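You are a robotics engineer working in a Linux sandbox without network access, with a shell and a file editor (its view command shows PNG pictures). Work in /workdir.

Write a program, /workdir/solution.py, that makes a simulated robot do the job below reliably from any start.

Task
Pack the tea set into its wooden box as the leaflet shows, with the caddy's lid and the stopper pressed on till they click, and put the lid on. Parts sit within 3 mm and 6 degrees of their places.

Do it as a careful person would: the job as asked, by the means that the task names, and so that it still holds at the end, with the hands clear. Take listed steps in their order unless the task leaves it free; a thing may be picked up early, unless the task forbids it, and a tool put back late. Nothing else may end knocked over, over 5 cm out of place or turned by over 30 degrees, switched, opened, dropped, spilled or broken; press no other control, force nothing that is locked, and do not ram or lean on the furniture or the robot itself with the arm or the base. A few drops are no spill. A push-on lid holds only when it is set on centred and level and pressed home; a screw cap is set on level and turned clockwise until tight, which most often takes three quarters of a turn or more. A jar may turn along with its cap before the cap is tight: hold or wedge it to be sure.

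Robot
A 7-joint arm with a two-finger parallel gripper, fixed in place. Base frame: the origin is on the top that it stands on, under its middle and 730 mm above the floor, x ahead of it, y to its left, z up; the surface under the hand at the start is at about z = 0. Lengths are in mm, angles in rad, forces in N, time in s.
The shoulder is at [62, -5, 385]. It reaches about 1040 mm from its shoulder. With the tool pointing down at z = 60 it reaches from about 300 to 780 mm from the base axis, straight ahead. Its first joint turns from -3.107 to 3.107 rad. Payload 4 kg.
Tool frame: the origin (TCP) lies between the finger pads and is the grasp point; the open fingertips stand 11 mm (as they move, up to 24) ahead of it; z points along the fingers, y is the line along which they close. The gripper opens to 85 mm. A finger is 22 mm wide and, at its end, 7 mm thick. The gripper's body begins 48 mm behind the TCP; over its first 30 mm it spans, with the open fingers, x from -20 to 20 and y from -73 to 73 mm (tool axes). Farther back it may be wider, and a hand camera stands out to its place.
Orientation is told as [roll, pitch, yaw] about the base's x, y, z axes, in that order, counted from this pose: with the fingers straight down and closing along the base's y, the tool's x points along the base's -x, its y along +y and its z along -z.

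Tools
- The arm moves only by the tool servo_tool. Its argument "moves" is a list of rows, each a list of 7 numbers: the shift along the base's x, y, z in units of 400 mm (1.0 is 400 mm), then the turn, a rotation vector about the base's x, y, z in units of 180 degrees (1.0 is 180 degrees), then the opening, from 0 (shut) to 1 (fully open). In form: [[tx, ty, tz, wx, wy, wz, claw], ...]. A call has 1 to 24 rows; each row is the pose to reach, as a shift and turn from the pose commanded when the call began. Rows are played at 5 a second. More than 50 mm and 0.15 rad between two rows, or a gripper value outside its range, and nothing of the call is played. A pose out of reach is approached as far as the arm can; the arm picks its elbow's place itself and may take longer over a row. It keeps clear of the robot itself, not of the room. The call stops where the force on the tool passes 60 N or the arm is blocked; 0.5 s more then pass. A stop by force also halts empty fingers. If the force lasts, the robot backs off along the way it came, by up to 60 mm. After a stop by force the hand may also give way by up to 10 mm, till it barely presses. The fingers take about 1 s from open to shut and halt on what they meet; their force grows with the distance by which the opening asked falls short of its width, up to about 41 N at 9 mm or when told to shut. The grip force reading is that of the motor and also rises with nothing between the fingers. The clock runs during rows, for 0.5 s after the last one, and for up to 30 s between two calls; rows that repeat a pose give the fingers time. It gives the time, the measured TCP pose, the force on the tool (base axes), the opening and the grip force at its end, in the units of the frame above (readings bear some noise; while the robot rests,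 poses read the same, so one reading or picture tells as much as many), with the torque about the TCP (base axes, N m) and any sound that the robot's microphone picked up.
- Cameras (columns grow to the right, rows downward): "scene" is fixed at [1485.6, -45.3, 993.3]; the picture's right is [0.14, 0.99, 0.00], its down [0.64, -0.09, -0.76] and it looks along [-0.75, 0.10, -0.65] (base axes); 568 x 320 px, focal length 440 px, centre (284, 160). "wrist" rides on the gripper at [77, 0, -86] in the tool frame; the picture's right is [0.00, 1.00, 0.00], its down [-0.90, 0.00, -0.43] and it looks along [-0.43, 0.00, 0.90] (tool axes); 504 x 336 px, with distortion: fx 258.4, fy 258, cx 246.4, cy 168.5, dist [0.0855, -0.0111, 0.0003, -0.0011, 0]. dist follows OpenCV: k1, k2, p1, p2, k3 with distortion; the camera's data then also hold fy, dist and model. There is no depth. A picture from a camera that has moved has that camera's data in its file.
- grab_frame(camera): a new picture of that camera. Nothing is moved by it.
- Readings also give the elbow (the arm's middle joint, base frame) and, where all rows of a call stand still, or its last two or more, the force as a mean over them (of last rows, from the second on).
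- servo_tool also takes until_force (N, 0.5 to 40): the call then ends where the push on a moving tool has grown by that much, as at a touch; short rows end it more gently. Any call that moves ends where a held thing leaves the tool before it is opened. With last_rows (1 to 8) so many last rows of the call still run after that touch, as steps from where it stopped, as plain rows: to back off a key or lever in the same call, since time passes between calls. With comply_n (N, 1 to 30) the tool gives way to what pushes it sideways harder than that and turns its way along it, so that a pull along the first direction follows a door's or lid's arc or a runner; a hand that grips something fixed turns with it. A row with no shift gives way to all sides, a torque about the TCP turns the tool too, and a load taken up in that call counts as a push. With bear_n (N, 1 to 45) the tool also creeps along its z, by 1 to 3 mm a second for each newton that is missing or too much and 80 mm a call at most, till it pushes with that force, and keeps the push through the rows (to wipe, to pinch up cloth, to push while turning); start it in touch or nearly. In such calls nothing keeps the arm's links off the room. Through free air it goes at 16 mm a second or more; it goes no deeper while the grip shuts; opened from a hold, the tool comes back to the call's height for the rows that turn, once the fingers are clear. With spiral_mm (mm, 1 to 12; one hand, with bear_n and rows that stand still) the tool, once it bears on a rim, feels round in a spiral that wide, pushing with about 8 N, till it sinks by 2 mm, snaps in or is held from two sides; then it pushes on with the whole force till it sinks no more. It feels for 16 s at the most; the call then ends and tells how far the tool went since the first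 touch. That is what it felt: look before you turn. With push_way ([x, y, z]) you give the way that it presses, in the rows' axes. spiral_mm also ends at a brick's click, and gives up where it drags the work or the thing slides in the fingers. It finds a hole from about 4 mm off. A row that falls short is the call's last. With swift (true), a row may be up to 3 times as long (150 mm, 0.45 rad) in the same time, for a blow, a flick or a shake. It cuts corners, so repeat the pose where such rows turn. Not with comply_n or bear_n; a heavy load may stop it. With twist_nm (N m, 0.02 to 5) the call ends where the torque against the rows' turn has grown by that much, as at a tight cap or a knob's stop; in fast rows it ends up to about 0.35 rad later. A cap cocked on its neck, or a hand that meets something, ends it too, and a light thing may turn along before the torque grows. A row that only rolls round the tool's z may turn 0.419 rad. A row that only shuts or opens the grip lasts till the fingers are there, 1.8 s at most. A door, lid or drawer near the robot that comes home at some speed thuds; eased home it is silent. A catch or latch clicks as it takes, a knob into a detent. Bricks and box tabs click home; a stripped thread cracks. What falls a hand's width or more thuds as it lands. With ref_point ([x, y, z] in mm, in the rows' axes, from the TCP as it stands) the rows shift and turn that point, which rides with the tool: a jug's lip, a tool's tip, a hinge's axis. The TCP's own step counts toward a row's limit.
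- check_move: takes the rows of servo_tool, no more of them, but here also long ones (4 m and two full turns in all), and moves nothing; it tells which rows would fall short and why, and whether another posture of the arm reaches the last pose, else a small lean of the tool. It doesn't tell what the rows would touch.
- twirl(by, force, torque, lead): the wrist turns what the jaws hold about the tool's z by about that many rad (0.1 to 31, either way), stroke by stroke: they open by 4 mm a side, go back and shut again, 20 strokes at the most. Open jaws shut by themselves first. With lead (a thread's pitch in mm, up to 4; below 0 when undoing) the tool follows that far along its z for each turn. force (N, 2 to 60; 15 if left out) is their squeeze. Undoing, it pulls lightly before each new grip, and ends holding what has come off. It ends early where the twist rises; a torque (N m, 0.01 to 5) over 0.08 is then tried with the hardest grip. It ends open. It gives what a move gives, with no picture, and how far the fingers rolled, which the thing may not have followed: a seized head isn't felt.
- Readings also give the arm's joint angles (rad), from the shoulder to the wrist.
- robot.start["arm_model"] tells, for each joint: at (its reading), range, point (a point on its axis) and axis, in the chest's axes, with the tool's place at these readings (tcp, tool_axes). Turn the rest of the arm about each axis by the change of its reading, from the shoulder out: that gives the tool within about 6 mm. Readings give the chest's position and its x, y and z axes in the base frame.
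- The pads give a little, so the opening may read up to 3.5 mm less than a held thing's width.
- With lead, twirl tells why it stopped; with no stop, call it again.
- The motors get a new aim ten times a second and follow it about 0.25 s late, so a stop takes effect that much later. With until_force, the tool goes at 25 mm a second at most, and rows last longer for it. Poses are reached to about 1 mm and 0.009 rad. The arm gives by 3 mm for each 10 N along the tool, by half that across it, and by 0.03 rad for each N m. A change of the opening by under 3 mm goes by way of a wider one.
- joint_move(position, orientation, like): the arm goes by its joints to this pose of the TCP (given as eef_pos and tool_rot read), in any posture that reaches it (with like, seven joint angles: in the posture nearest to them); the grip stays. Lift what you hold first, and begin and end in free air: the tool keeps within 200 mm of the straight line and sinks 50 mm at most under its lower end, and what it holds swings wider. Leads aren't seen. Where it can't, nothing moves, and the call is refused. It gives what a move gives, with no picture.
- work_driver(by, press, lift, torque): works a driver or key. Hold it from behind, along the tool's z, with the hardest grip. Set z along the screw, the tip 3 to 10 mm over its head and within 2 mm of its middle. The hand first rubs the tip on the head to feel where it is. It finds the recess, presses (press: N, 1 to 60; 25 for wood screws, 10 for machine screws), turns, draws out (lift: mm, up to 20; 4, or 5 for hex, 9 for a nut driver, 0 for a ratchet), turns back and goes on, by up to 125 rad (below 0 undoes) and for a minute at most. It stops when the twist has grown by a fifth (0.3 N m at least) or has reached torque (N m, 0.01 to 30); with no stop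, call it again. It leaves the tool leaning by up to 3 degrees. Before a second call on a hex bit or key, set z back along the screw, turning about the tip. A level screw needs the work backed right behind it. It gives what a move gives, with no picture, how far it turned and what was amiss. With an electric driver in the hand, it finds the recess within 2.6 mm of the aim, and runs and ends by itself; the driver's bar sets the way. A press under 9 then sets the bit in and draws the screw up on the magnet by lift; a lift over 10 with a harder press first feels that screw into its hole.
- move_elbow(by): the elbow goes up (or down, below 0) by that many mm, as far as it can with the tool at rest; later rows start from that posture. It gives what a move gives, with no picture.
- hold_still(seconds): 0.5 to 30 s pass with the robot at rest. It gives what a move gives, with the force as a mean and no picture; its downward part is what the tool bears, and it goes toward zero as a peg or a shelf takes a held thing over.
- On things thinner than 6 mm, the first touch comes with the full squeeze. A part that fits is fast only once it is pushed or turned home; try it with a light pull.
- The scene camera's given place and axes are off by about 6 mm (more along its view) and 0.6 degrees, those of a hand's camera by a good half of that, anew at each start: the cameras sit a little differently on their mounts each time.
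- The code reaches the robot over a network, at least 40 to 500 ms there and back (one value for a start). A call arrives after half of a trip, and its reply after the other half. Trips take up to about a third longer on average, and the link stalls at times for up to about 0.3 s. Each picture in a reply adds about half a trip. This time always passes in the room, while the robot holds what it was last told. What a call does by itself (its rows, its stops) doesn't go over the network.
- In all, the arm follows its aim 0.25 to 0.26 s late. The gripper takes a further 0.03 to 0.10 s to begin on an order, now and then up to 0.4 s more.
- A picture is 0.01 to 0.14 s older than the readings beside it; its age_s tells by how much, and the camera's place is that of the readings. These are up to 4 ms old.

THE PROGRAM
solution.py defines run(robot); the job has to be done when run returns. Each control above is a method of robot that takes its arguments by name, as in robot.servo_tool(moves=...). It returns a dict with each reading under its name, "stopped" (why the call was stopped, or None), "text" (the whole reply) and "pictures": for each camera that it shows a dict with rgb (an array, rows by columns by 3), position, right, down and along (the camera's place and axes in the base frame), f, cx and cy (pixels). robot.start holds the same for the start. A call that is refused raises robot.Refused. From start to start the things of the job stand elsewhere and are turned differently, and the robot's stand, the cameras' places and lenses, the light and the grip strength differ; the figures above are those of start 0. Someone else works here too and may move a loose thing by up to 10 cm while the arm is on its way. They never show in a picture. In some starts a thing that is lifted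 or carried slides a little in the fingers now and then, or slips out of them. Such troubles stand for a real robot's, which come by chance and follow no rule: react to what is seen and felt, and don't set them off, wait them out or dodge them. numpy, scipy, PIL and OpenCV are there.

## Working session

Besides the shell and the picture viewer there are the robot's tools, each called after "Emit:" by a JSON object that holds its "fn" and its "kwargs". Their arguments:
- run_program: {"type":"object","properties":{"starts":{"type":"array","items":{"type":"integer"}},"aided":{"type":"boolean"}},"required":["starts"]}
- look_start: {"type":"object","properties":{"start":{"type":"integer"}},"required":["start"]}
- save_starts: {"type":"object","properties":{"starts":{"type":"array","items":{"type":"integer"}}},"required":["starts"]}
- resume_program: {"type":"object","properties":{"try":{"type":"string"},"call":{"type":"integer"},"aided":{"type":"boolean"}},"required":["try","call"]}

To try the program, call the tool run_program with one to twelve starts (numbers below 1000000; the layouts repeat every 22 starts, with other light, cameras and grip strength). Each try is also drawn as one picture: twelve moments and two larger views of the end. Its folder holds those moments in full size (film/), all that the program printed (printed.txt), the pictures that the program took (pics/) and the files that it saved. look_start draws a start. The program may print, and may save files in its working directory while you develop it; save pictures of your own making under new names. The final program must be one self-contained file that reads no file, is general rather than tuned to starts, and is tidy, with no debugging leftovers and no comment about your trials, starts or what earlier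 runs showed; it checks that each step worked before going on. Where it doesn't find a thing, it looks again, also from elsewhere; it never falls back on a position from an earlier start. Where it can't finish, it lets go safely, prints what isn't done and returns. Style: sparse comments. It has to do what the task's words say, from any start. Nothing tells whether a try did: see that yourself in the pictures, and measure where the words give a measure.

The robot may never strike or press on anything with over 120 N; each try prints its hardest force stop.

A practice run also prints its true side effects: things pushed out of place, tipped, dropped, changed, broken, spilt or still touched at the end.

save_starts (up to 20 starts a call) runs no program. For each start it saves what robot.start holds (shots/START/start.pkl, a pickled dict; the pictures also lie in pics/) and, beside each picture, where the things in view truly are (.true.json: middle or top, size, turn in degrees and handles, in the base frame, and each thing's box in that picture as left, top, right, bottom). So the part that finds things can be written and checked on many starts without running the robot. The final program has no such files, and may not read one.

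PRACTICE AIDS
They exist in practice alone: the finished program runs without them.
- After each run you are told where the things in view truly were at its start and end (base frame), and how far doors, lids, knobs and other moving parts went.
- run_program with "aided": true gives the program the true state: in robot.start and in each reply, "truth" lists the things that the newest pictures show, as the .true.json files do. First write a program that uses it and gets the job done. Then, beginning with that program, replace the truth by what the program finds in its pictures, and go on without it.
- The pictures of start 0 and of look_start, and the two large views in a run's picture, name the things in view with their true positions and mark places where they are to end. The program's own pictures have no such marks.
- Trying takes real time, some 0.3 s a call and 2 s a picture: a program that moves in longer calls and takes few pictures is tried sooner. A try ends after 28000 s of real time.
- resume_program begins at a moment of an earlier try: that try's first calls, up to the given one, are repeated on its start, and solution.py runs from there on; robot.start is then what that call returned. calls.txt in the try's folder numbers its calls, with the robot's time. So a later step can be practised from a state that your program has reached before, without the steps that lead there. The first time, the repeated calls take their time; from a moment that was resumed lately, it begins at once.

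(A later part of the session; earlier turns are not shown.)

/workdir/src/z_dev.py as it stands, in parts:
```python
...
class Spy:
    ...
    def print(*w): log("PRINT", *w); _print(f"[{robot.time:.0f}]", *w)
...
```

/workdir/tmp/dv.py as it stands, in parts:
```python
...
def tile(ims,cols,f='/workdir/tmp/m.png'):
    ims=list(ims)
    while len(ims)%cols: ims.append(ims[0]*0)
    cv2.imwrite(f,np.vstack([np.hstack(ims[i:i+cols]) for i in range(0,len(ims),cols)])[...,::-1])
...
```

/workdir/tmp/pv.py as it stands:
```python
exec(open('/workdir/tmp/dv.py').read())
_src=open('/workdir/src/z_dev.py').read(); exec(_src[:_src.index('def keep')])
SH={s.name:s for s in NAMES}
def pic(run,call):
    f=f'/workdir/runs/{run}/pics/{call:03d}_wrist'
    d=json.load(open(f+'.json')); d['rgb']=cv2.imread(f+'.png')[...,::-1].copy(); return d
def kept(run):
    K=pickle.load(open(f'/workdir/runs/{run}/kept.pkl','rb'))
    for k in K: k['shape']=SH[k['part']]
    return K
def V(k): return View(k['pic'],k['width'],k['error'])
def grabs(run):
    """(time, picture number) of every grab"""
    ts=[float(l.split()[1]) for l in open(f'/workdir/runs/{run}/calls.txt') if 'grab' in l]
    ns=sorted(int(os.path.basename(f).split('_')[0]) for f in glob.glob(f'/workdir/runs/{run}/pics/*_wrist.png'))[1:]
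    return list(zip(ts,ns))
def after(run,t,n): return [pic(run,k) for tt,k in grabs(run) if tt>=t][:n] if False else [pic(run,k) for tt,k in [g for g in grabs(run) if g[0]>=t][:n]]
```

```bash
cd /workdir; cmp solution.py old/final_032.py && cmp solution.py runs/032_start110/solution.py && echo same; cat tmp/vf.py; cat tmp/cs.py
```

```text
same
"""usage: vf.py RUN start:x,y,yaw ...  measures the packed parts in the run's own pictures, against the true box pose"""
exec(open('/workdir/tmp/pv.py').read())
def nominal(part):
    st=STEP_OF[part]; return np.array(st.place,float)+(nominal(st.base) if st.base is not BOX else 0)
LOW=[BOWL,CADDY_LID,NAPKIN,GOURD,STOPPER,TUBE,WHISK]; HIGH=[TRAY,SCOOP,INCENSE]
ims=[]
for a in sys.argv[2:]:
    st,b=a.split(':'); run=f'{sys.argv[1]}_start{st}'; x,y,yaw=map(float,b.split(',')); box=P(x,y,0,yaw)
    ns=sorted(int(os.path.basename(f).split('_')[0]) for f in glob.glob(f'/workdir/runs/{run}/pics/*_wrist.png'))[1:]
    views=cal=good=None; views=[View(pic(run,n),85.) for n in ns]
    cal=[v for v in views[:22] if v.share(BOX,box)>0.5]
    _,err,sup=calibrate(cal,box)
    for v in views: v.correct(err)
    out=[f'cal{sup:.2f}']
    for group,key in ((LOW,WHISK),(HIGH,INCENSE)):
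        base=BOX
        good=[v for v in views[len(views)//2:] if v.share(key,box@shift(*nominal(key)))>0.9 and v.tool[2,3]>150 and norm(v.eye-box[:3,3])<430
              and fit([v],key,box@shift(*nominal(key)),STANDING)[1]>0.6 and fit([v],BOWL if key is WHISK else SCOOP,box@shift(*nominal(BOWL if key is WHISK else SCOOP)),STANDING)[1]>0.3]
        good=good[-4:]
        if not good: out.append('NO VIEW'); ims.append(np.zeros((300,300,3),np.uint8)); continue
        hidden=[apply(box@shift(*nominal(p)),p.points) for p in group if p is not TRAY]
        b2,s=fit([v.without(hidden) for v in good],BOX,box,STANDING)
        for part in group:
            p0=b2@shift(*nominal(part)); vs=good
            p,s=fit(vs,part,p0,(3,3,2,1e-3,1e-3,.05),reaches=(3.5,2.5,1.5,1.5)); d=step_between(p0,p)
            out.append(f"{part.name.split()[0][:5] if part not in (CADDY_LID,TUBE,TRAY) else part.name.split()[1]} {norm(d[:2]):.1f}/{d[2]:+.1f}"+('' if part.spins else f"/{np.degrees(d[5]):.1f}d")+(f"(s{s:.2f})" if s<0.5 else ''))
        v=max(good,key=lambda v:v.share(BOX,box)-0.3*abs(v.pose[2,2]+1))
        allp=v.project(apply(box,rectangle(120,85,134)[:,:3])); c=(allp.min(0)+allp.max(0))/2; h=(allp.max(0)-allp.min(0)).max()/2; k=150/h
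        im=cv2.warpAffine(v.image,np.array([[k,0,150-k*c[0]],[0,k,150-k*c[1]]]),(300,300),flags=cv2.INTER_CUBIC).clip(0,255).astype(np.uint8)
        cv2.putText(im,st,(3,16),0,.55,(255,255,0),2); ims.append(im)
    print(st,' '.join(out),flush=True)
tile(ims,6,f'/workdir/tmp/v{os.environ.get("O","")}.png')
"""contact sheet: cs.py RUN from to [cols] (indices into the wrist pictures)"""
exec(open('/workdir/tmp/pv.py').read())
run=sys.argv[1]; g=grabs(run); a,b=int(sys.argv[2]),int(sys.argv[3]); cols=int(sys.argv[4]) if len(sys.argv)>4 else 12
ims=[]; w=2000//cols
for i,(t,n) in list(enumerate(g))[a:b]:
    im=cv2.resize(pic(run,n)['rgb'],(w,w*2//3),interpolation=cv2.INTER_AREA); cv2.putText(im,f'{i} {t:.0f}',(2,12),0,.4,(255,255,0),1); ims.append(im)
tile(ims,cols); print(len(g))
```

```bash
cd /workdir; export OMP_NUM_THREADS=1; time timeout 560 python3 tmp/vf.py 032 110:388,100,-60 111:392,115,130 113:298,160,139 118:332,181,133 120:247,-143,84 121:373,154,144 126:333,115,136 128:328,172,137 130:352,143,136 131:424,72,131 124:402,217,-136 117:400,119,134
```

```text
110 cal1.00 bowl 0.7/-0.2 lid 0.4/+0.9 napki 1.1/+1.0 gourd 0.3/+1.3 stopp 0.2/-0.1 tube 0.8/+0.3 whisk 1.4/+0.2 tray 0.7/-0.0/0.2d scoop 1.5/+2.3/-0.1d incen 0.6/-0.5
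111 cal1.00 bowl 0.8/+0.2 lid 0.8/+0.4 napki 0.8/+1.0 gourd 0.7/+0.8 stopp 0.6/-0.7 tube 1.1/-0.8 whisk 1.3/-0.1 tray 0.8/+0.1/-0.3d scoop 0.9/+2.9/-0.8d incen 1.7/-1.2
113 cal0.99 bowl 1.0/-0.0 lid 1.0/+0.4 napki 1.0/+0.8 gourd 1.5/+0.8 stopp 1.3/-0.6 tube 1.3/-0.5 whisk 0.8/+0.0 tray 0.6/+0.1/-0.1d scoop 0.9/+2.3/0.2d incen 1.7/-0.5
118 cal1.00 bowl 0.8/+0.8 lid 1.7/+0.4 napki 0.9/+1.6 gourd 0.4/+1.8 stopp 0.3/-0.0 tube 0.2/-0.6 whisk 0.8/+0.5 tray 0.5/-0.0/0.0d scoop 0.3/+2.2/0.3d incen 0.4/-1.4
120 cal0.99 bowl 0.9/-0.6 lid 0.3/+0.2 napki 1.0/+0.6 gourd 0.5/+1.6 stopp 0.3/-0.5 tube 0.4/-0.1 whisk 0.9/-0.3 tray 0.8/+0.1/0.2d scoop 1.7/+2.3/0.6d incen 1.1/+0.9
121 cal0.99 bowl 0.9/+0.2 lid 1.0/-0.6 napki 0.7/+1.1 gourd 0.7/+1.5 stopp 0.1/-0.6 tube 0.5/-0.6 whisk 1.0/-0.1 tray 0.5/+0.1/-0.2d scoop 0.6/+2.7/-0.4d incen 0.9/+0.8
126 cal0.99 bowl 1.2/-0.0 lid 0.6/+0.4 napki 0.5/+1.2 gourd 1.5/+1.2 stopp 1.4/-0.5 tube 0.5/-0.5 whisk 0.7/-0.2 tray 1.0/-0.0/0.1d scoop 2.0/+2.8/0.5d incen 1.2/-0.7
128 cal1.00 bowl 1.1/+0.5 lid 0.6/+0.1 napki 0.7/+1.6 gourd 0.2/+2.1 stopp 0.2/-0.0 tube 1.0/-0.1 whisk 1.3/+0.2 tray 0.9/+0.1/0.0d scoop 1.0/+2.9/0.1d incen 1.0/-0.9
130 cal1.00 bowl 0.4/+0.4 lid 0.8/+0.2 napki 1.0/+1.2 gourd 0.4/+1.2 stopp 0.3/-0.5 tube 0.6/-0.2 whisk 1.1/+0.0 tray 1.3/+0.3/-0.0d scoop 0.9/+3.1/-0.1d incen 1.6/-0.7
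131 cal1.00 bowl 0.2/+0.1 lid 0.7/+0.5 napki 0.5/+1.1 gourd 1.5/+1.6 stopp 1.8/-0.3 tube 0.9/+0.0 whisk 0.8/+0.1 tray 0.3/-0.0/0.0d scoop 1.2/+2.6/0.0d incen 0.8/-1.3
124 cal1.00 bowl 1.3/-0.0 lid 0.6/+0.5 napki 0.9/+1.5 gourd 0.5/+2.6 stopp 0.5/+0.3 tube 1.1/-0.1 whisk 1.2/+0.2 tray 0.3/+0.1/0.1d scoop 0.6/+2.3/0.2d incen 1.2/-0.8
117 cal1.00 bowl 1.1/+0.2 lid 0.6/+0.4 napki 1.1/+1.2 gourd 0.5/+1.5 stopp 0.4/-0.3 tube 0.0/-0.9 whisk 0.9/-0.1 tray 0.5/+0.2/-0.1d scoop 0.6/+2.6/-0.1d incen 0.3/-0.3
real	0m56.998s
user	0m46.032s
sys	0m2.390s
```

View /workdir/tmp/v.png

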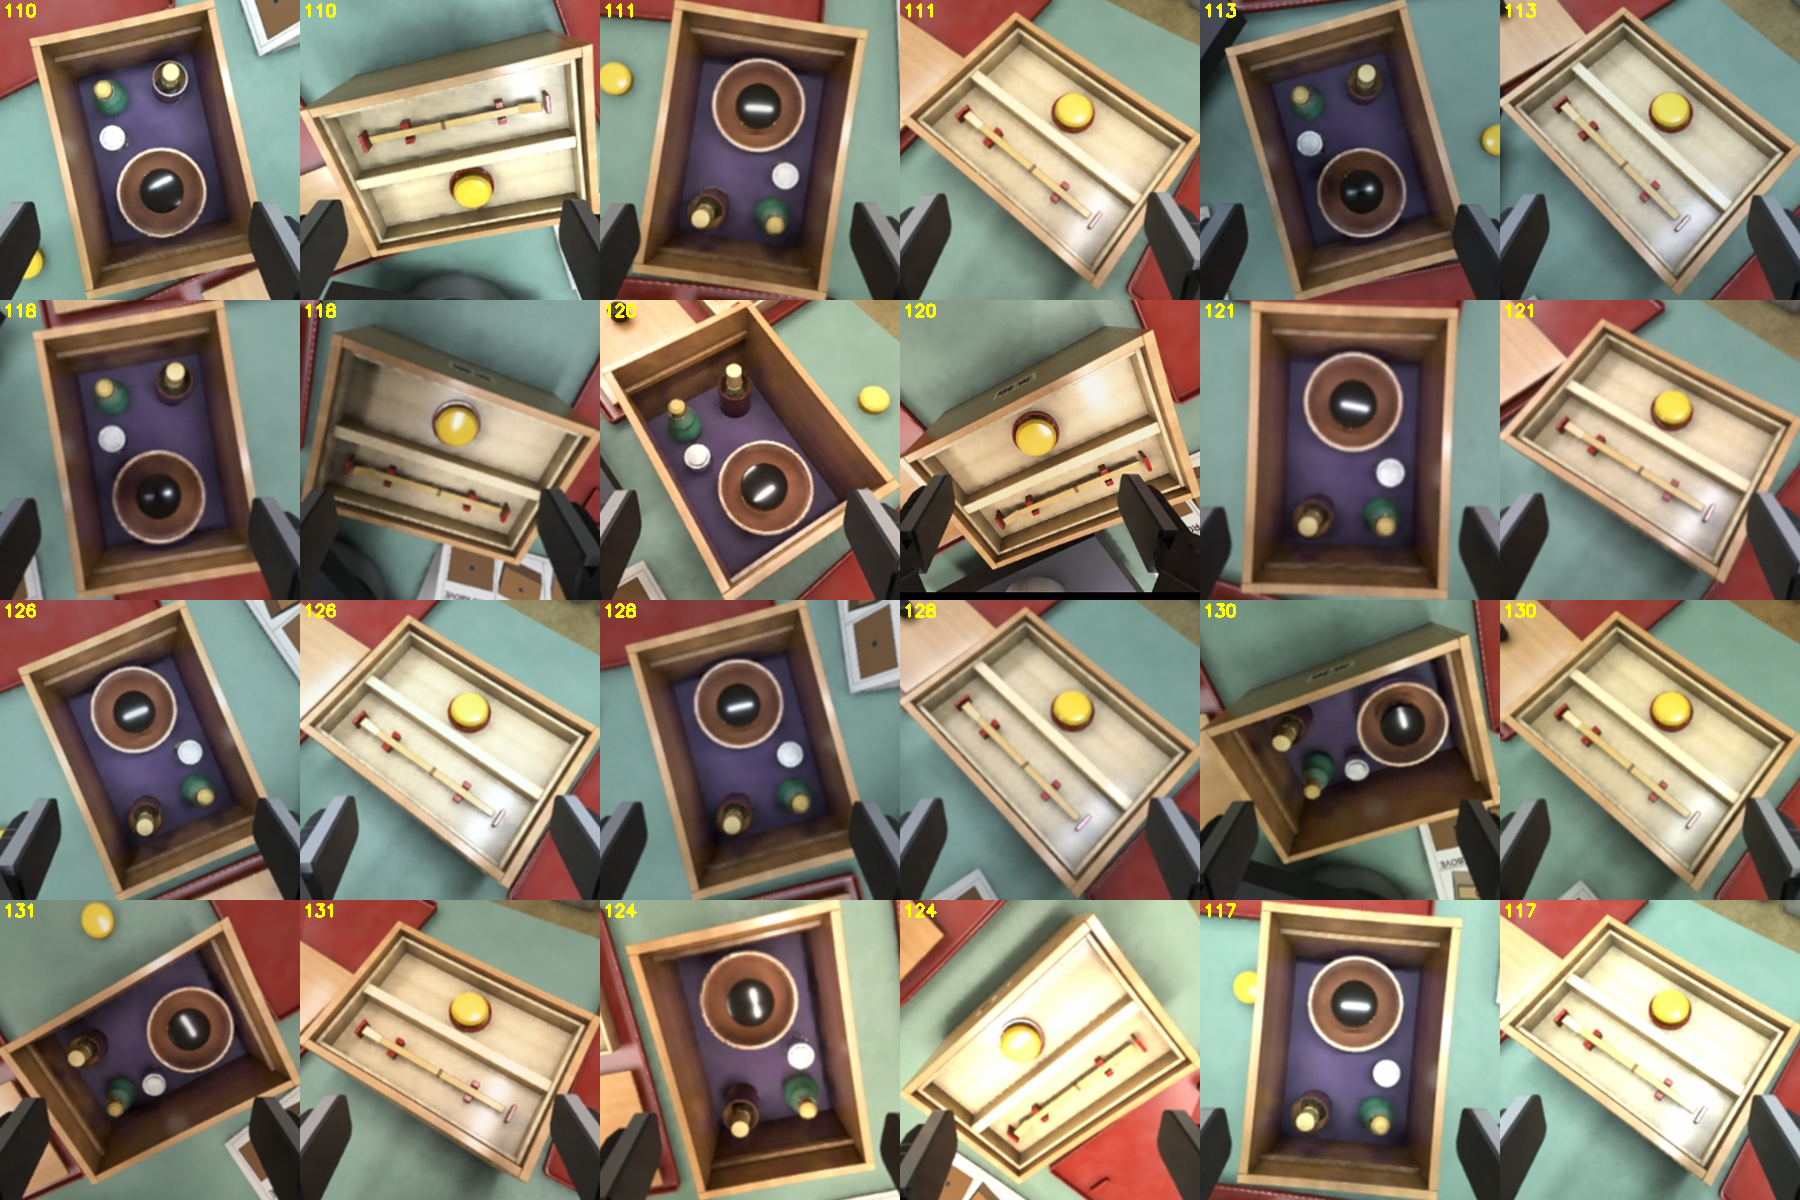

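```bash
cd /workdir; export OMP_NUM_THREADS=1; cat > tmp/t13.py <<'E'
exec(open('/workdir/tmp/pv.py').read())
for st in (88,89,91,92):
    K=kept(f'029_start{st}'); T=K[-1]['truth']; b=T['wooden tea set box']
    print(f"{st}:{b['centre'][0]},{b['centre'][1]},{b['yaw']}", T['bamboo tea scoop']['foot_top_z'], T['bamboo tea scoop']['tilt'], T['green sweets gourd']['foot_top_z'], file=sys.stderr)
    print(f"{st}:{b['centre'][0]},{b['centre'][1]},{b['yaw']}")
E
A=$(python3 tmp/t13.py); O=2 python3 tmp/vf.py 029 $A; cat runs/032_start130/printed.txt; grep -n -i "left the tool\|thud\|heard" runs/032_start130/calls.txt | head; head -3 runs/032_start130/calls.txt | cut -c1-200; python3 tmp/cs.py 032_start130 18 138 15
```

```text
88 cal0.99 bowl 0.5/+0.1 lid 0.8/+0.5 napki 0.6/+1.2 gourd 1.0/+0.7 stopp 1.0/+0.2 tube 1.3/+0.3 whisk 0.3/+0.3 tray 0.7/+0.1/0.0d scoop 0.7/+2.5/0.0d incen 0.7/+0.2
89 cal1.00 bowl 0.4/-0.1 lid 0.2/+0.6 napki 0.3/+0.8 gourd 0.4/+1.4 stopp 0.3/-0.5 tube 0.6/-0.7 whisk 1.1/-0.2 tray 1.1/+0.1/-0.1d scoop 1.4/+3.4/-0.5d incen 1.7/-0.0
91 cal0.99 bowl 0.8/+1.0 lid 0.4/+0.3 napki 1.0/+1.9 gourd 1.0/+2.0 stopp 1.5/+0.3 tube 1.6/-0.1 whisk 2.6/+0.9 tray 1.1/+0.3/-0.1d scoop 1.5/+2.6/0.1d incen 1.8/-1.4
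92 cal0.99 bowl 0.5/+0.3 lid 0.7/-0.2 napki 0.6/+1.4 gourd 1.1/+1.7 stopp 1.2/-0.2 tube 0.9/-0.4 whisk 1.5/+0.3 tray 0.5/+0.2/-0.2d scoop 0.9/+2.8/-0.0d incen 1.1/-1.1
Trying again: a move was cut short (stopped in row 8: the held thing left the tool; the commanded pose is now the measured one).
Trying again: the whisk had to be found anew.
Trying again: the fingers missed the whisk.
Trying again: the hand touched something beside the whisk.
Trying again: the fingers missed the whisk.
Trying again: the box had to be found anew.
The tea set is packed and the lid is on.
1 1.8 s servo_tool
2 2.7 s servo_tool
3 5.4 s joint_move
22688:388.0,100.0,-60.0 [111.0, 120.0] 0 [8.0, 71.0]
89:392.0,115.0,130.0 [111.0, 120.0] 0 [8.0, 71.0]
91:298.0,160.0,139.0 [111.0, 120.0] 0 [8.0, 71.0]
92:421.0,68.0,125.0 [111.0, 120.0] 0 [8.0, 71.0]
```

View /workdir/tmp/m.png

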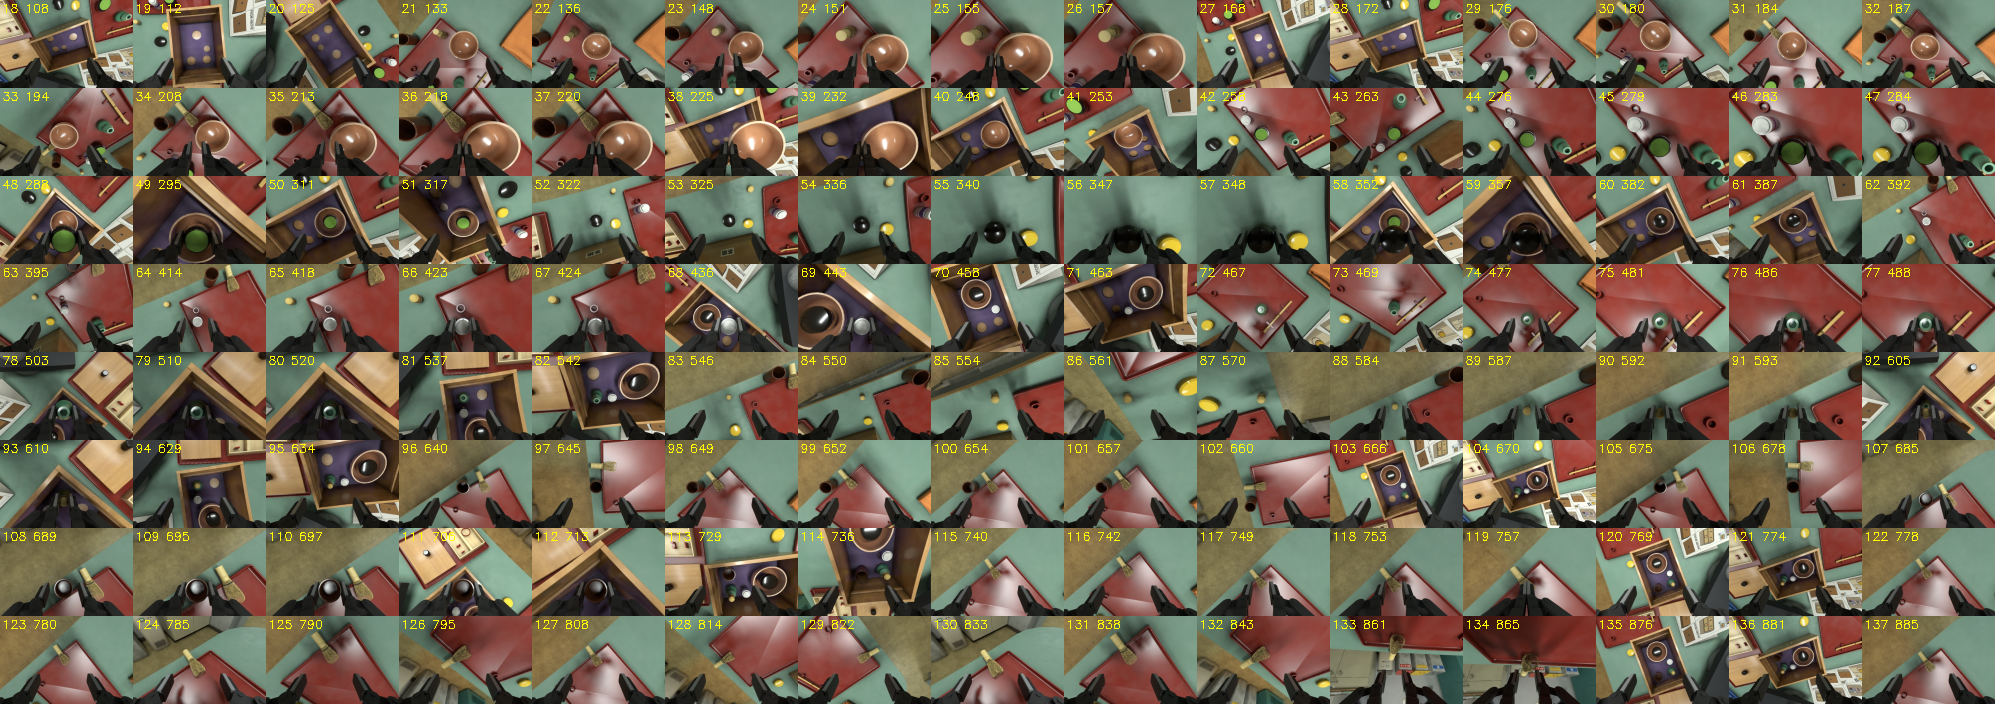

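```bash
cd /workdir; export OMP_NUM_THREADS=1; cat > tmp/t14.py <<'E'
exec(open('/workdir/tmp/pv.py').read())
run='032_start130'; g=grabs(run); ims=[]
for i in [22,26,29,30,33,117,119,125,133,134,138,141,144,147,150,153,156,159,162,165,168,171,174,177]:
    t,n=g[i]; im=cv2.resize(pic(run,n)['rgb'],(330,220),interpolation=cv2.INTER_AREA); cv2.putText(im,f'{i} {t:.0f}',(2,14),0,.5,(255,255,0),1); ims.append(im)
tile(ims,6)
E
python3 tmp/t14.py
```

```text
(no output)
```

View /workdir/tmp/m.png

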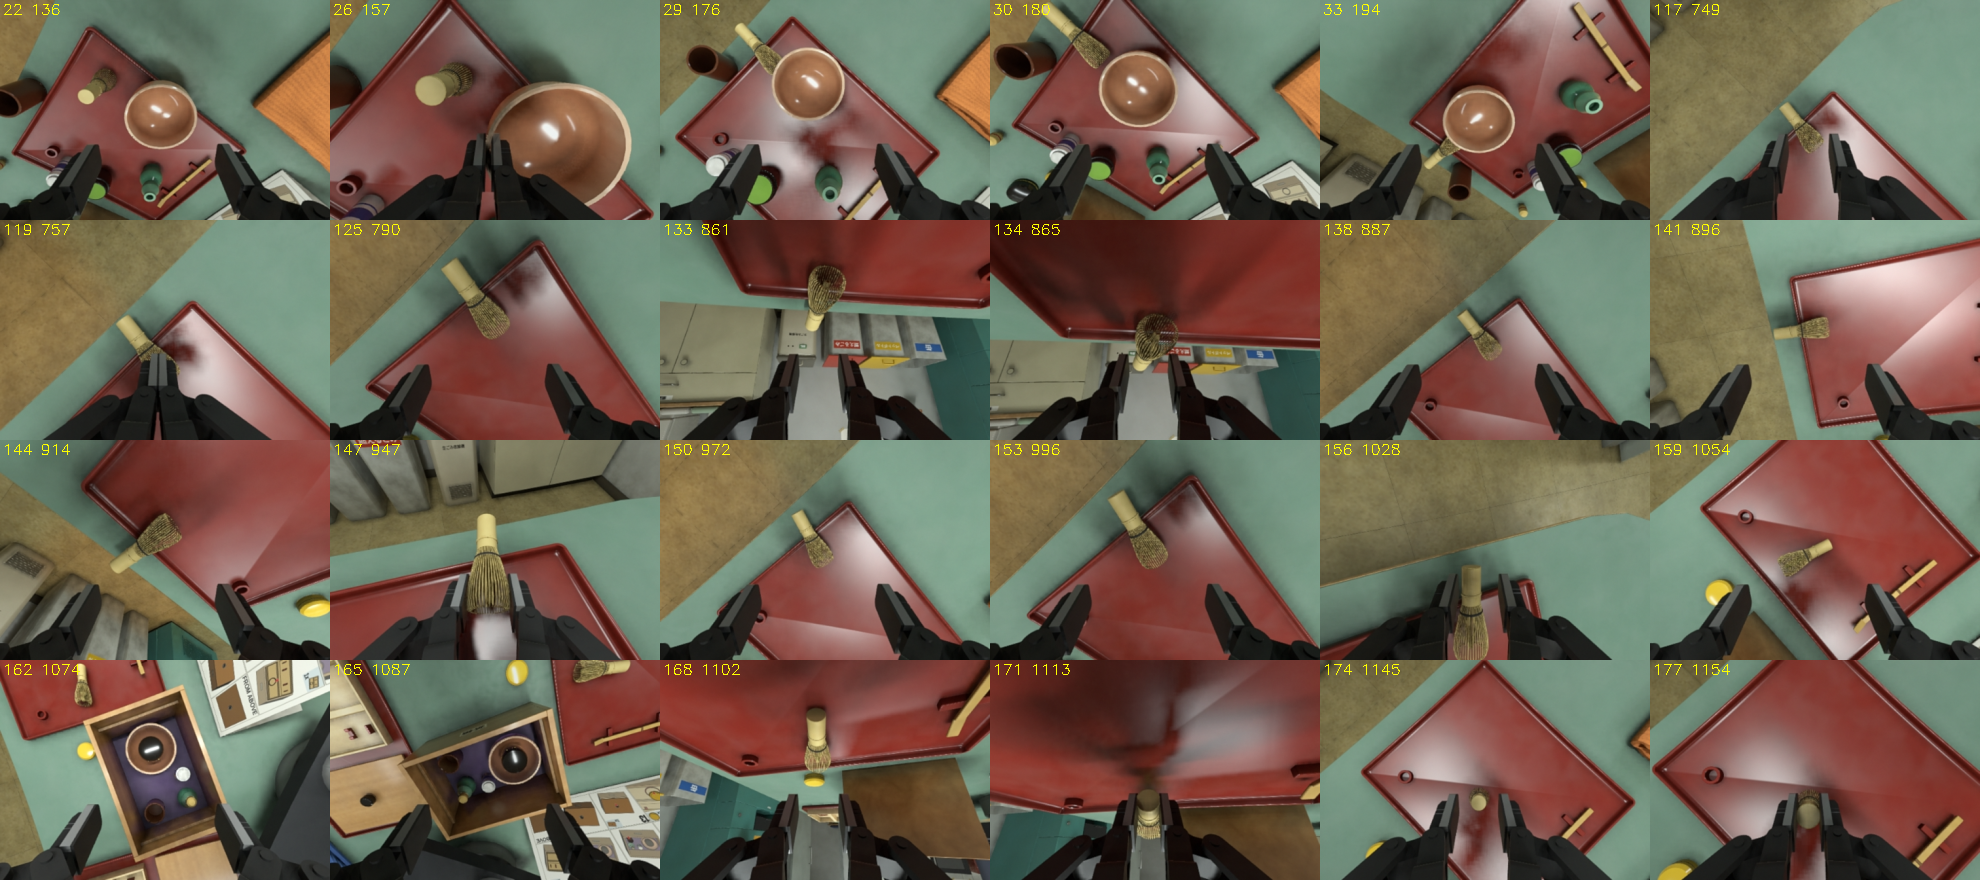

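```bash
cd /workdir; grep -n "#" solution.py | grep -v "# -----" | cut -c1-150; grep -n -i "start [0-9]\|run [0-9]\|trial\|debug\|layout" solution.py; cmp solution.py old/final_032.py && echo same
```

```text
299:# The rests for the scoop are at its +y end, a small ring is at the other.
551:# Log ratios red/green and blue/green, and log brightness, all against the table's; then their spreads.
595:# Each mark is a colour, a height over the foot, the points that it covers and a weight. The plainest things come first.
1023:# Outside the box, and to turn a part over, the hand may come at these tilts and nearly down to the table.
1027:# The hand's pose at the part and at its goal, the part's pose there, and the room beside each pad.
1312:# Rings of pictures round the base: how far out they aim, the hand's tilt, the camera's distance, the bearings.
1565:# A part, the thing that it goes on, its place there, how deep it sinks in, and how far short of that it may first stop.
1582:# Parts with so much play in their places that the hand has to centre them.
1584:# How far the large parts may shift and swivel in the fingers, in the tool's axes: the range to search, the usual size.
same
```

Emit:
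{"fn": "run_program", "kwargs": {"starts": [134,136,137,138,141,144,145,147,149,151]}}

```text
start 134: the program ran to its end; ended at 925 s after 619 calls; force stops 0; side effects: none; picture: runs/033_start134/film.png
truly, at the start (base frame, mm): wooden tea set box middle [350.0, 149.0, 67.0], turned 138.0 degrees; black lacquer caddy middle [475.0, 232.0, 21.0], turned -83.0 degrees; blue and white napkin tube middle [880.0, -22.0, 26.0], turned 62.0 degrees; pale inner tray middle [266.0, 505.0, 17.0], turned 132.0 degrees; green sweets gourd middle [530.0, 289.0, 32.0], turned 38.0 degrees; brown whisk tube middle [714.0, 93.0, 33.0], turned 44.0 degrees; travel tea bowl middle [663.0, -87.0, 35.0], turned 171.0 degrees; small bamboo whisk middle [658.0, 64.0, 47.0], turned -18.0 degrees; bamboo tea scoop middle [539.0, -91.0, 17.0], turned 135.0 degrees; wooden box lid middle [125.0, 380.0, 21.0], turned 132.0 degrees; yellow incense case middle [604.0, 13.0, 13.0], turned -48.0 degrees; black caddy lid middle [537.0, -16.0, 14.0], turned -53.0 degrees; straw stopper middle [450.0, -21.0, 17.0], turned -171.0 degrees; red utensil tray middle [631.0, 2.0, 7.0], turned 135.0 degrees; tea set leaflet middle [335.0, -212.0, 133.0], turned 142.0 degrees
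truly, at the end (base frame, mm): wooden tea set box middle [350.0, 149.0, 67.0], turned 138.0 degrees; wooden box lid middle [350.0, 149.0, 145.0], turned 138.0 degrees
The tea set is packed and the lid is on.

start 136: the program ran to its end; ended at 995 s after 653 calls; force stops 0; side effects: none; picture: runs/033_start136/film.png
truly, at the start (base frame, mm): wooden tea set box middle [421.0, 68.0, 67.0], turned 125.0 degrees; black lacquer caddy middle [592.0, 140.0, 21.0], turned 130.0 degrees; blue and white napkin tube middle [919.0, -149.0, 26.0], turned -59.0 degrees; pale inner tray middle [349.0, 422.0, 17.0], turned 134.0 degrees; green sweets gourd middle [777.0, 32.0, 36.0], turned -147.0 degrees; brown whisk tube middle [667.0, 201.0, 29.0], turned 115.0 degrees; travel tea bowl middle [726.0, -136.0, 35.0], turned 135.0 degrees; small bamboo whisk middle [686.0, 68.0, 47.0], turned 130.0 degrees; bamboo tea scoop middle [610.0, -161.0, 17.0], turned 135.0 degrees; wooden box lid middle [215.0, 290.0, 21.0], turned 134.0 degrees; yellow incense case middle [661.0, 9.0, 13.0], turned -175.0 degrees; black caddy lid middle [570.0, 235.0, 10.0], turned 79.0 degrees; straw stopper middle [911.0, -13.0, 13.0], turned 43.0 degrees; tea set leaflet middle [389.0, -267.0, 133.0], turned 134.0 degrees; red utensil tray middle [701.0, -69.0, 7.0], turned 135.0 degrees
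truly, at the end (base frame, mm): wooden tea set box middle [421.0, 68.0, 67.0], turned 125.0 degrees; wooden box lid middle [421.0, 68.0, 145.0], turned 125.0 degrees; red utensil tray middle [701.0, -69.0, 7.0], turned 135.0 degrees; tea set leaflet middle [389.0, -267.0, 133.0], turned 134.0 degrees
The tea set is packed and the lid is on.

start 137: the program ran to its end; ended at 1313 s after 871 calls; force stops 0; side effects: none; picture: runs/033_start137/film.png
truly, at the start (base frame, mm): wooden tea set box middle [452.0, 110.0, 67.0], turned 142.0 degrees; black lacquer caddy middle [648.0, -80.0, 25.0], turned 135.0 degrees; blue and white napkin tube middle [648.0, 120.0, 26.0], turned -137.0 degrees; pale inner tray middle [330.0, 438.0, 17.0], turned 137.0 degrees; green sweets gourd middle [580.0, 227.0, 32.0], turned -52.0 degrees; brown whisk tube middle [690.0, 179.0, 29.0], turned 12.0 degrees; travel tea bowl middle [726.0, -136.0, 35.0], turned 135.0 degrees; small bamboo whisk middle [834.0, -181.0, 43.0], turned -155.0 degrees; bamboo tea scoop middle [610.0, -161.0, 17.0], turned 135.0 degrees; wooden box lid middle [203.0, 300.0, 21.0], turned 137.0 degrees; yellow incense case middle [673.0, 9.0, 13.0], turned 135.0 degrees; black caddy lid middle [583.0, -44.0, 14.0], turned 149.0 degrees; straw stopper middle [871.0, 45.0, 13.0], turned -98.0 degrees; tea set leaflet middle [370.0, -223.0, 133.0], turned 139.0 degrees; red utensil tray middle [701.0, -69.0, 7.0], turned 135.0 degrees
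truly, at the end (base frame, mm): wooden tea set box middle [452.0, 110.0, 67.0], turned 142.0 degrees; wooden box lid middle [452.0, 110.0, 145.0], turned 143.0 degrees; red lid tray middle [262.0, 365.0, 7.0], turned 137.0 degrees
Trying again: the caddy slid in the fingers.
Trying again: the napkin tube does not go into its place.
Trying again: the gourd slid in the fingers.
The tea set is packed and the lid is on.

start 138: the program ran to its end; ended at 1030 s after 694 calls; force stops 0; side effects: none; picture: runs/033_start138/film.png
truly, at the start (base frame, mm): wooden tea set box middle [435.0, 264.0, 67.0], turned -119.0 degrees; black lacquer caddy middle [583.0, 104.0, 25.0], turned -178.0 degrees; blue and white napkin tube middle [761.0, 136.0, 26.0], turned 111.0 degrees; pale inner tray middle [238.0, 514.0, 17.0], turned 135.0 degrees; green sweets gourd middle [792.0, -45.0, 32.0], turned -143.0 degrees; brown whisk tube middle [695.0, -156.0, 29.0], turned 75.0 degrees; travel tea bowl middle [620.0, -30.0, 35.0], turned 135.0 degrees; small bamboo whisk middle [655.0, 62.0, 47.0], turned 135.0 degrees; bamboo tea scoop middle [504.0, -55.0, 17.0], turned 135.0 degrees; wooden box lid middle [105.0, 381.0, 21.0], turned 135.0 degrees; yellow incense case middle [706.0, 105.0, 13.0], turned -75.0 degrees; black caddy lid middle [200.0, 139.0, 10.0], turned 168.0 degrees; straw stopper middle [511.0, 45.0, 17.0], turned 77.0 degrees; red utensil tray middle [595.0, 37.0, 7.0], turned 135.0 degrees
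truly, at the end (base frame, mm): wooden tea set box middle [435.0, 264.0, 67.0], turned -119.0 degrees; wooden box lid middle [436.0, 265.0, 145.0], turned -119.0 degrees; red utensil tray middle [595.0, 37.0, 7.0], turned 135.0 degrees
The tea set is packed and the lid is on.

start 141: the program ran to its end; ended at 1125 s after 647 calls; force stops 0; side effects: none; picture: runs/033_start141/film.png
truly, at the start (base frame, mm): wooden tea set box middle [403.0, 106.0, 67.0], turned 132.0 degrees; black lacquer caddy middle [870.0, -64.0, 21.0], turned 124.0 degrees; blue and white napkin tube middle [752.0, 81.0, 30.0], turned 103.0 degrees; pale inner tray middle [311.0, 456.0, 17.0], turned 132.0 degrees; green sweets gourd middle [554.0, 183.0, 32.0], turned -99.0 degrees; brown whisk tube middle [794.0, -212.0, 29.0], turned 110.0 degrees; travel tea bowl middle [677.0, -88.0, 35.0], turned 46.0 degrees; small bamboo whisk middle [646.0, 219.0, 43.0], turned 157.0 degrees; bamboo tea scoop middle [575.0, -126.0, 17.0], turned 135.0 degrees; wooden box lid middle [172.0, 331.0, 21.0], turned 132.0 degrees; yellow incense case middle [638.0, 44.0, 13.0], turned 135.0 degrees; black caddy lid middle [561.0, 288.0, 10.0], turned 55.0 degrees; straw stopper middle [519.0, 349.0, 13.0], turned 46.0 degrees; tea set leaflet middle [396.0, -233.0, 133.0], turned 137.0 degrees; red utensil tray middle [666.0, -34.0, 7.0], turned 135.0 degrees
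truly, at the end (base frame, mm): wooden tea set box middle [403.0, 106.0, 67.0], turned 132.0 degrees; wooden box lid middle [402.0, 106.0, 145.0], turned 132.0 degrees; red utensil tray middle [666.0, -34.0, 7.0], turned 135.0 degrees
The tea set is packed and the lid is on.

start 144: the program ran to its end; ended at 981 s after 684 calls; force stops 0; side effects: none; picture: runs/033_start144/film.png
truly, at the start (base frame, mm): wooden tea set box middle [328.0, 203.0, 67.0], turned -128.0 degrees; black lacquer caddy middle [582.0, 272.0, 21.0], turned -179.0 degrees; blue and white napkin tube middle [495.0, 328.0, 26.0], turned 41.0 degrees; pale inner tray middle [208.0, 547.0, 17.0], turned 135.0 degrees; green sweets gourd middle [423.0, 381.0, 32.0], turned 167.0 degrees; brown whisk tube middle [716.0, 114.0, 33.0], turned 78.0 degrees; travel tea bowl middle [780.0, -62.0, 31.0], turned 133.0 degrees; small bamboo whisk middle [434.0, 102.0, 43.0], turned 59.0 degrees; bamboo tea scoop middle [504.0, -55.0, 17.0], turned 135.0 degrees; wooden box lid middle [75.0, 413.0, 21.0], turned 135.0 degrees; yellow incense case middle [593.0, 101.0, 13.0], turned -110.0 degrees; black caddy lid middle [493.0, 76.0, 14.0], turned 135.0 degrees; straw stopper middle [521.0, -16.0, 17.0], turned -66.0 degrees; red lid tray middle [137.0, 476.0, 7.0], turned 135.0 degrees
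truly, at the end (base frame, mm): wooden tea set box middle [328.0, 203.0, 67.0], turned -128.0 degrees; wooden box lid middle [327.0, 202.0, 145.0], turned -128.0 degrees
Trying again: the caddy is no longer where it was.
The tea set is packed and the lid is on.

start 145: the program ran to its end; ended at 1176 s after 742 calls; force stops 0; side effects: none; picture: runs/033_start145/film.png
truly, at the start (base frame, mm): wooden tea set box middle [403.0, 51.0, 67.0], turned 136.0 degrees; black lacquer caddy middle [648.0, 188.0, 21.0], turned 39.0 degrees; blue and white napkin tube middle [568.0, 68.0, 26.0], turned 80.0 degrees; pale inner tray middle [334.0, 434.0, 17.0], turned 132.0 degrees; green sweets gourd middle [543.0, 176.0, 32.0], turned 55.0 degrees; brown whisk tube middle [916.0, -11.0, 29.0], turned -76.0 degrees; travel tea bowl middle [711.0, -125.0, 35.0], turned -26.0 degrees; small bamboo whisk middle [687.0, -247.0, 47.0], turned 52.0 degrees; bamboo tea scoop middle [610.0, -161.0, 17.0], turned 135.0 degrees; wooden box lid middle [195.0, 307.0, 21.0], turned 132.0 degrees; yellow incense case middle [444.0, 271.0, 9.0], turned -8.0 degrees; black caddy lid middle [588.0, -48.0, 14.0], turned 57.0 degrees; straw stopper middle [865.0, -208.0, 13.0], turned 71.0 degrees; tea set leaflet middle [418.0, -298.0, 133.0], turned 140.0 degrees; red utensil tray middle [701.0, -69.0, 7.0], turned 135.0 degrees
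truly, at the end (base frame, mm): wooden tea set box middle [403.0, 51.0, 67.0], turned 136.0 degrees; wooden box lid middle [403.0, 51.0, 145.0], turned 136.0 degrees; red utensil tray middle [701.0, -69.0, 7.0], turned 135.0 degrees; tea set leaflet middle [418.0, -298.0, 133.0], turned 140.0 degrees
Trying again: the arm finds no way there.
Trying again: the gourd slid in the fingers.
Trying again: the arm finds no way there.
The tea set is packed and the lid is on.

start 147: the program ran to its end; ended at 1150 s after 764 calls; force stops 0; side effects: none; picture: runs/033_start147/film.png
truly, at the start (base frame, mm): wooden tea set box middle [433.0, 79.0, 67.0], turned 135.0 degrees; black lacquer caddy middle [637.0, 225.0, 21.0], turned -174.0 degrees; blue and white napkin tube middle [616.0, -256.0, 26.0], turned 166.0 degrees; pale inner tray middle [337.0, 419.0, 17.0], turned 137.0 degrees; green sweets gourd middle [570.0, 138.0, 32.0], turned -147.0 degrees; brown whisk tube middle [876.0, -40.0, 33.0], turned 13.0 degrees; travel tea bowl middle [822.0, -218.0, 31.0], turned 154.0 degrees; small bamboo whisk middle [627.0, -113.0, 47.0], turned 137.0 degrees; bamboo tea scoop middle [610.0, -161.0, 17.0], turned 135.0 degrees; wooden box lid middle [210.0, 281.0, 21.0], turned 137.0 degrees; yellow incense case middle [530.0, 204.0, 9.0], turned -13.0 degrees; black caddy lid middle [574.0, -48.0, 14.0], turned 60.0 degrees; straw stopper middle [648.0, 130.0, 13.0], turned 171.0 degrees; tea set leaflet middle [443.0, -305.0, 133.0], turned 130.0 degrees; red utensil tray middle [702.0, -69.0, 7.0], turned 135.0 degrees
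truly, at the end (base frame, mm): wooden tea set box middle [433.0, 79.0, 67.0], turned 135.0 degrees; wooden box lid middle [432.0, 79.0, 145.0], turned 135.0 degrees; red utensil tray middle [702.0, -69.0, 7.0], turned 135.0 degrees
The tea set is packed and the lid is on.

start 149: the program ran to its end; ended at 830 s after 588 calls; force stops 0; side effects: none; picture: runs/033_start149/film.png
truly, at the start (base frame, mm): wooden tea set box middle [420.0, 63.0, 67.0], turned 130.0 degrees; black lacquer caddy middle [648.0, -80.0, 25.0], turned 135.0 degrees; blue and white napkin tube middle [774.0, 123.0, 26.0], turned -2.0 degrees; pale inner tray middle [323.0, 453.0, 17.0], turned 138.0 degrees; green sweets gourd middle [676.0, 140.0, 32.0], turned 35.0 degrees; brown whisk tube middle [807.0, -264.0, 29.0], turned 119.0 degrees; travel tea bowl middle [907.0, -115.0, 31.0], turned -49.0 degrees; small bamboo whisk middle [590.0, 166.0, 43.0], turned -129.0 degrees; bamboo tea scoop middle [610.0, -162.0, 17.0], turned 135.0 degrees; wooden box lid middle [197.0, 314.0, 21.0], turned 138.0 degrees; yellow incense case middle [769.0, -2.0, 13.0], turned -22.0 degrees; black caddy lid middle [599.0, -30.0, 14.0], turned 135.0 degrees; straw stopper middle [701.0, -52.0, 17.0], turned 111.0 degrees
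truly, at the end (base frame, mm): wooden tea set box middle [420.0, 63.0, 67.0], turned 130.0 degrees; wooden box lid middle [420.0, 64.0, 145.0], turned 130.0 degrees; tea set leaflet middle [379.0, -242.0, 133.0], turned 130.0 degrees; red utensil tray middle [701.0, -69.0, 7.0], turned 135.0 degrees
The tea set is packed and the lid is on.

start 151: the program ran to its end; ended at 1009 s after 668 calls; force stops 0; side effects: none; picture: runs/033_start151/film.png
truly, at the start (base frame, mm): wooden tea set box middle [393.0, 67.0, 67.0], turned 59.0 degrees; black lacquer caddy middle [578.0, -80.0, 25.0], turned 135.0 degrees; blue and white napkin tube middle [633.0, -230.0, 30.0], turned 141.0 degrees; pale inner tray middle [267.0, 418.0, 17.0], turned 133.0 degrees; green sweets gourd middle [596.0, 187.0, 32.0], turned -76.0 degrees; brown whisk tube middle [831.0, -176.0, 29.0], turned 93.0 degrees; travel tea bowl middle [656.0, -136.0, 35.0], turned 135.0 degrees; small bamboo whisk middle [807.0, -61.0, 47.0], turned -57.0 degrees; bamboo tea scoop middle [539.0, -161.0, 17.0], turned 135.0 degrees; wooden box lid middle [130.0, 290.0, 21.0], turned 133.0 degrees; yellow incense case middle [643.0, 11.0, 13.0], turned -168.0 degrees; black caddy lid middle [485.0, 252.0, 10.0], turned 37.0 degrees; straw stopper middle [472.0, -76.0, 17.0], turned -15.0 degrees; tea set leaflet middle [363.0, -279.0, 133.0], turned 133.0 degrees; red utensil tray middle [631.0, -69.0, 7.0], turned 135.0 degrees
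truly, at the end (base frame, mm): wooden tea set box middle [393.0, 66.0, 67.0], turned 59.0 degrees; wooden box lid middle [394.0, 66.0, 145.0], turned 59.0 degrees; red utensil tray middle [631.0, -69.0, 7.0], turned 135.0 degrees
Trying again: the whisk tube slid in the fingers.
The tea set is packed and the lid is on.
```

```bash
cd /workdir; export OMP_NUM_THREADS=1; timeout 560 python3 tmp/vf.py 033 134:350,149,138 136:421,68,125 137:452,110,142 138:435,264,-119 141:403,106,132 144:328,203,-128 145:403,51,136 147:433,79,135 149:420,63,130 151:393,66,59; cmp solution.py old/final_032.py && echo same; cat runs/03[23]_start*/printed.txt | grep -v "is packed" | sort | uniq -c; grep -l "Trying" runs/03[23]_start*/printed.txt | wc -l
```

```text
134 cal1.00 bowl 0.9/-0.5 lid 0.2/+0.3 napki 0.9/-0.0 gourd 0.8/+1.1 stopp 0.8/-1.1 tube 0.6/-1.3 whisk 0.3/-0.7 tray 1.5/-0.1/-0.0d scoop 1.2/+2.8/-0.1d incen 2.0/+0.2
136 cal1.00 bowl 1.2/-0.1 lid 0.6/+0.3 napki 0.5/+1.4 gourd 1.1/+2.1 stopp 1.0/-0.3 tube 0.7/-0.1 whisk 0.8/+0.3 tray 1.5/-0.1/-0.0d scoop 1.1/+2.6/0.1d incen 1.8/-0.6
137 cal1.00 bowl 0.9/+0.1 lid 0.6/+0.4 napki 1.3/+1.5 gourd 0.9/+2.4 stopp 0.9/+0.0 tube 1.1/+0.4 whisk 1.4/+0.6 tray 0.2/+0.2/-0.1d scoop 0.1/+2.8/-0.2d incen 0.6/-1.0
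138 cal1.00 bowl 0.5/+0.3 lid 1.5/+0.4 napki 0.2/+1.7 gourd 0.4/+1.6 stopp 0.5/+0.3 tube 0.9/+0.6 whisk 0.3/+0.6 tray 0.9/+0.3/-0.1d scoop 0.9/+2.4/-0.6d incen 1.5/-0.8
141 cal1.00 bowl 1.4/+0.5 lid 0.6/+0.5 napki 0.6/+1.7 gourd 1.0/+1.4 stopp 1.1/+0.0 tube 1.1/-0.3 whisk 1.1/+0.6 tray 1.2/-0.1/-0.1d scoop 1.0/+2.6/0.1d incen 0.9/-1.5
144 cal0.99 bowl 1.0/-0.0 lid 0.9/-0.2 napki 1.2/+0.9 gourd 0.6/+2.3 stopp 0.4/-0.2 tube 1.1/-0.3 whisk 1.0/+0.6 tray 0.1/+0.1/-0.1d scoop 1.8/+1.9/-0.0d incen 0.5/-0.9
145 cal1.00 bowl 0.3/+0.0 lid 0.8/+0.6 napki 0.3/+0.7 gourd 0.8/+1.2 stopp 0.9/-0.2 tube 0.1/-0.8 whisk 0.5/-0.1 tray 1.1/+0.2/-0.2d scoop 1.3/+2.8/-0.6d incen 1.8/-0.3
147 cal0.98 bowl 1.3/+0.8 lid 0.9/+0.5 napki 0.3/+1.8 gourd 0.8/+2.5 stopp 0.8/+0.1 tube 0.4/+0.1 whisk 1.5/+0.9 tray 0.9/+0.1/0.1d scoop 0.2/+2.0/-0.3d incen 1.3/+0.2
149 cal0.99 bowl 0.5/+0.6 lid 0.6/-0.5 napki 1.4/+1.1 gourd 0.5/+2.3 stopp 1.1/-0.3 tube 0.3/-0.1 whisk 0.2/+0.4 tray 1.0/-0.0/0.0d scoop 1.0/+2.3/0.1d incen 1.5/-0.8
151 cal1.00 bowl 0.3/+1.1 lid 0.1/+0.5 napki 1.1/+1.4 gourd 0.5/+1.5 stopp 0.5/+0.5 tube 1.2/+1.1 whisk 0.2/+0.3 tray 1.3/-0.1/-0.0d scoop 1.4/+3.2/0.5d incen 1.8/-1.3
same
      1 Trying again: a move was cut short (stopped in row 8: the held thing left the tool; the commanded pose is now the measured one).
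      2 Trying again: the arm finds no way there.
      1 Trying again: the bowl is no longer where it was.
      1 Trying again: the box had to be found anew.
      2 Trying again: the caddy is no longer where it was.
      2 Trying again: the caddy lid is no longer where it was.
      3 Trying again: the caddy slid in the fingers.
      2 Trying again: the fingers missed the whisk.
      1 Trying again: the gourd does not go into its place.
      2 Trying again: the gourd slid in the fingers.
      1 Trying again: the hand touched something beside the stopper.
      1 Trying again: the hand touched something beside the whisk.
      1 Trying again: the napkin tube does not go into its place.
      1 Trying again: the whisk had to be found anew.
      1 Trying again: the whisk tube slid in the fingers.
11
```

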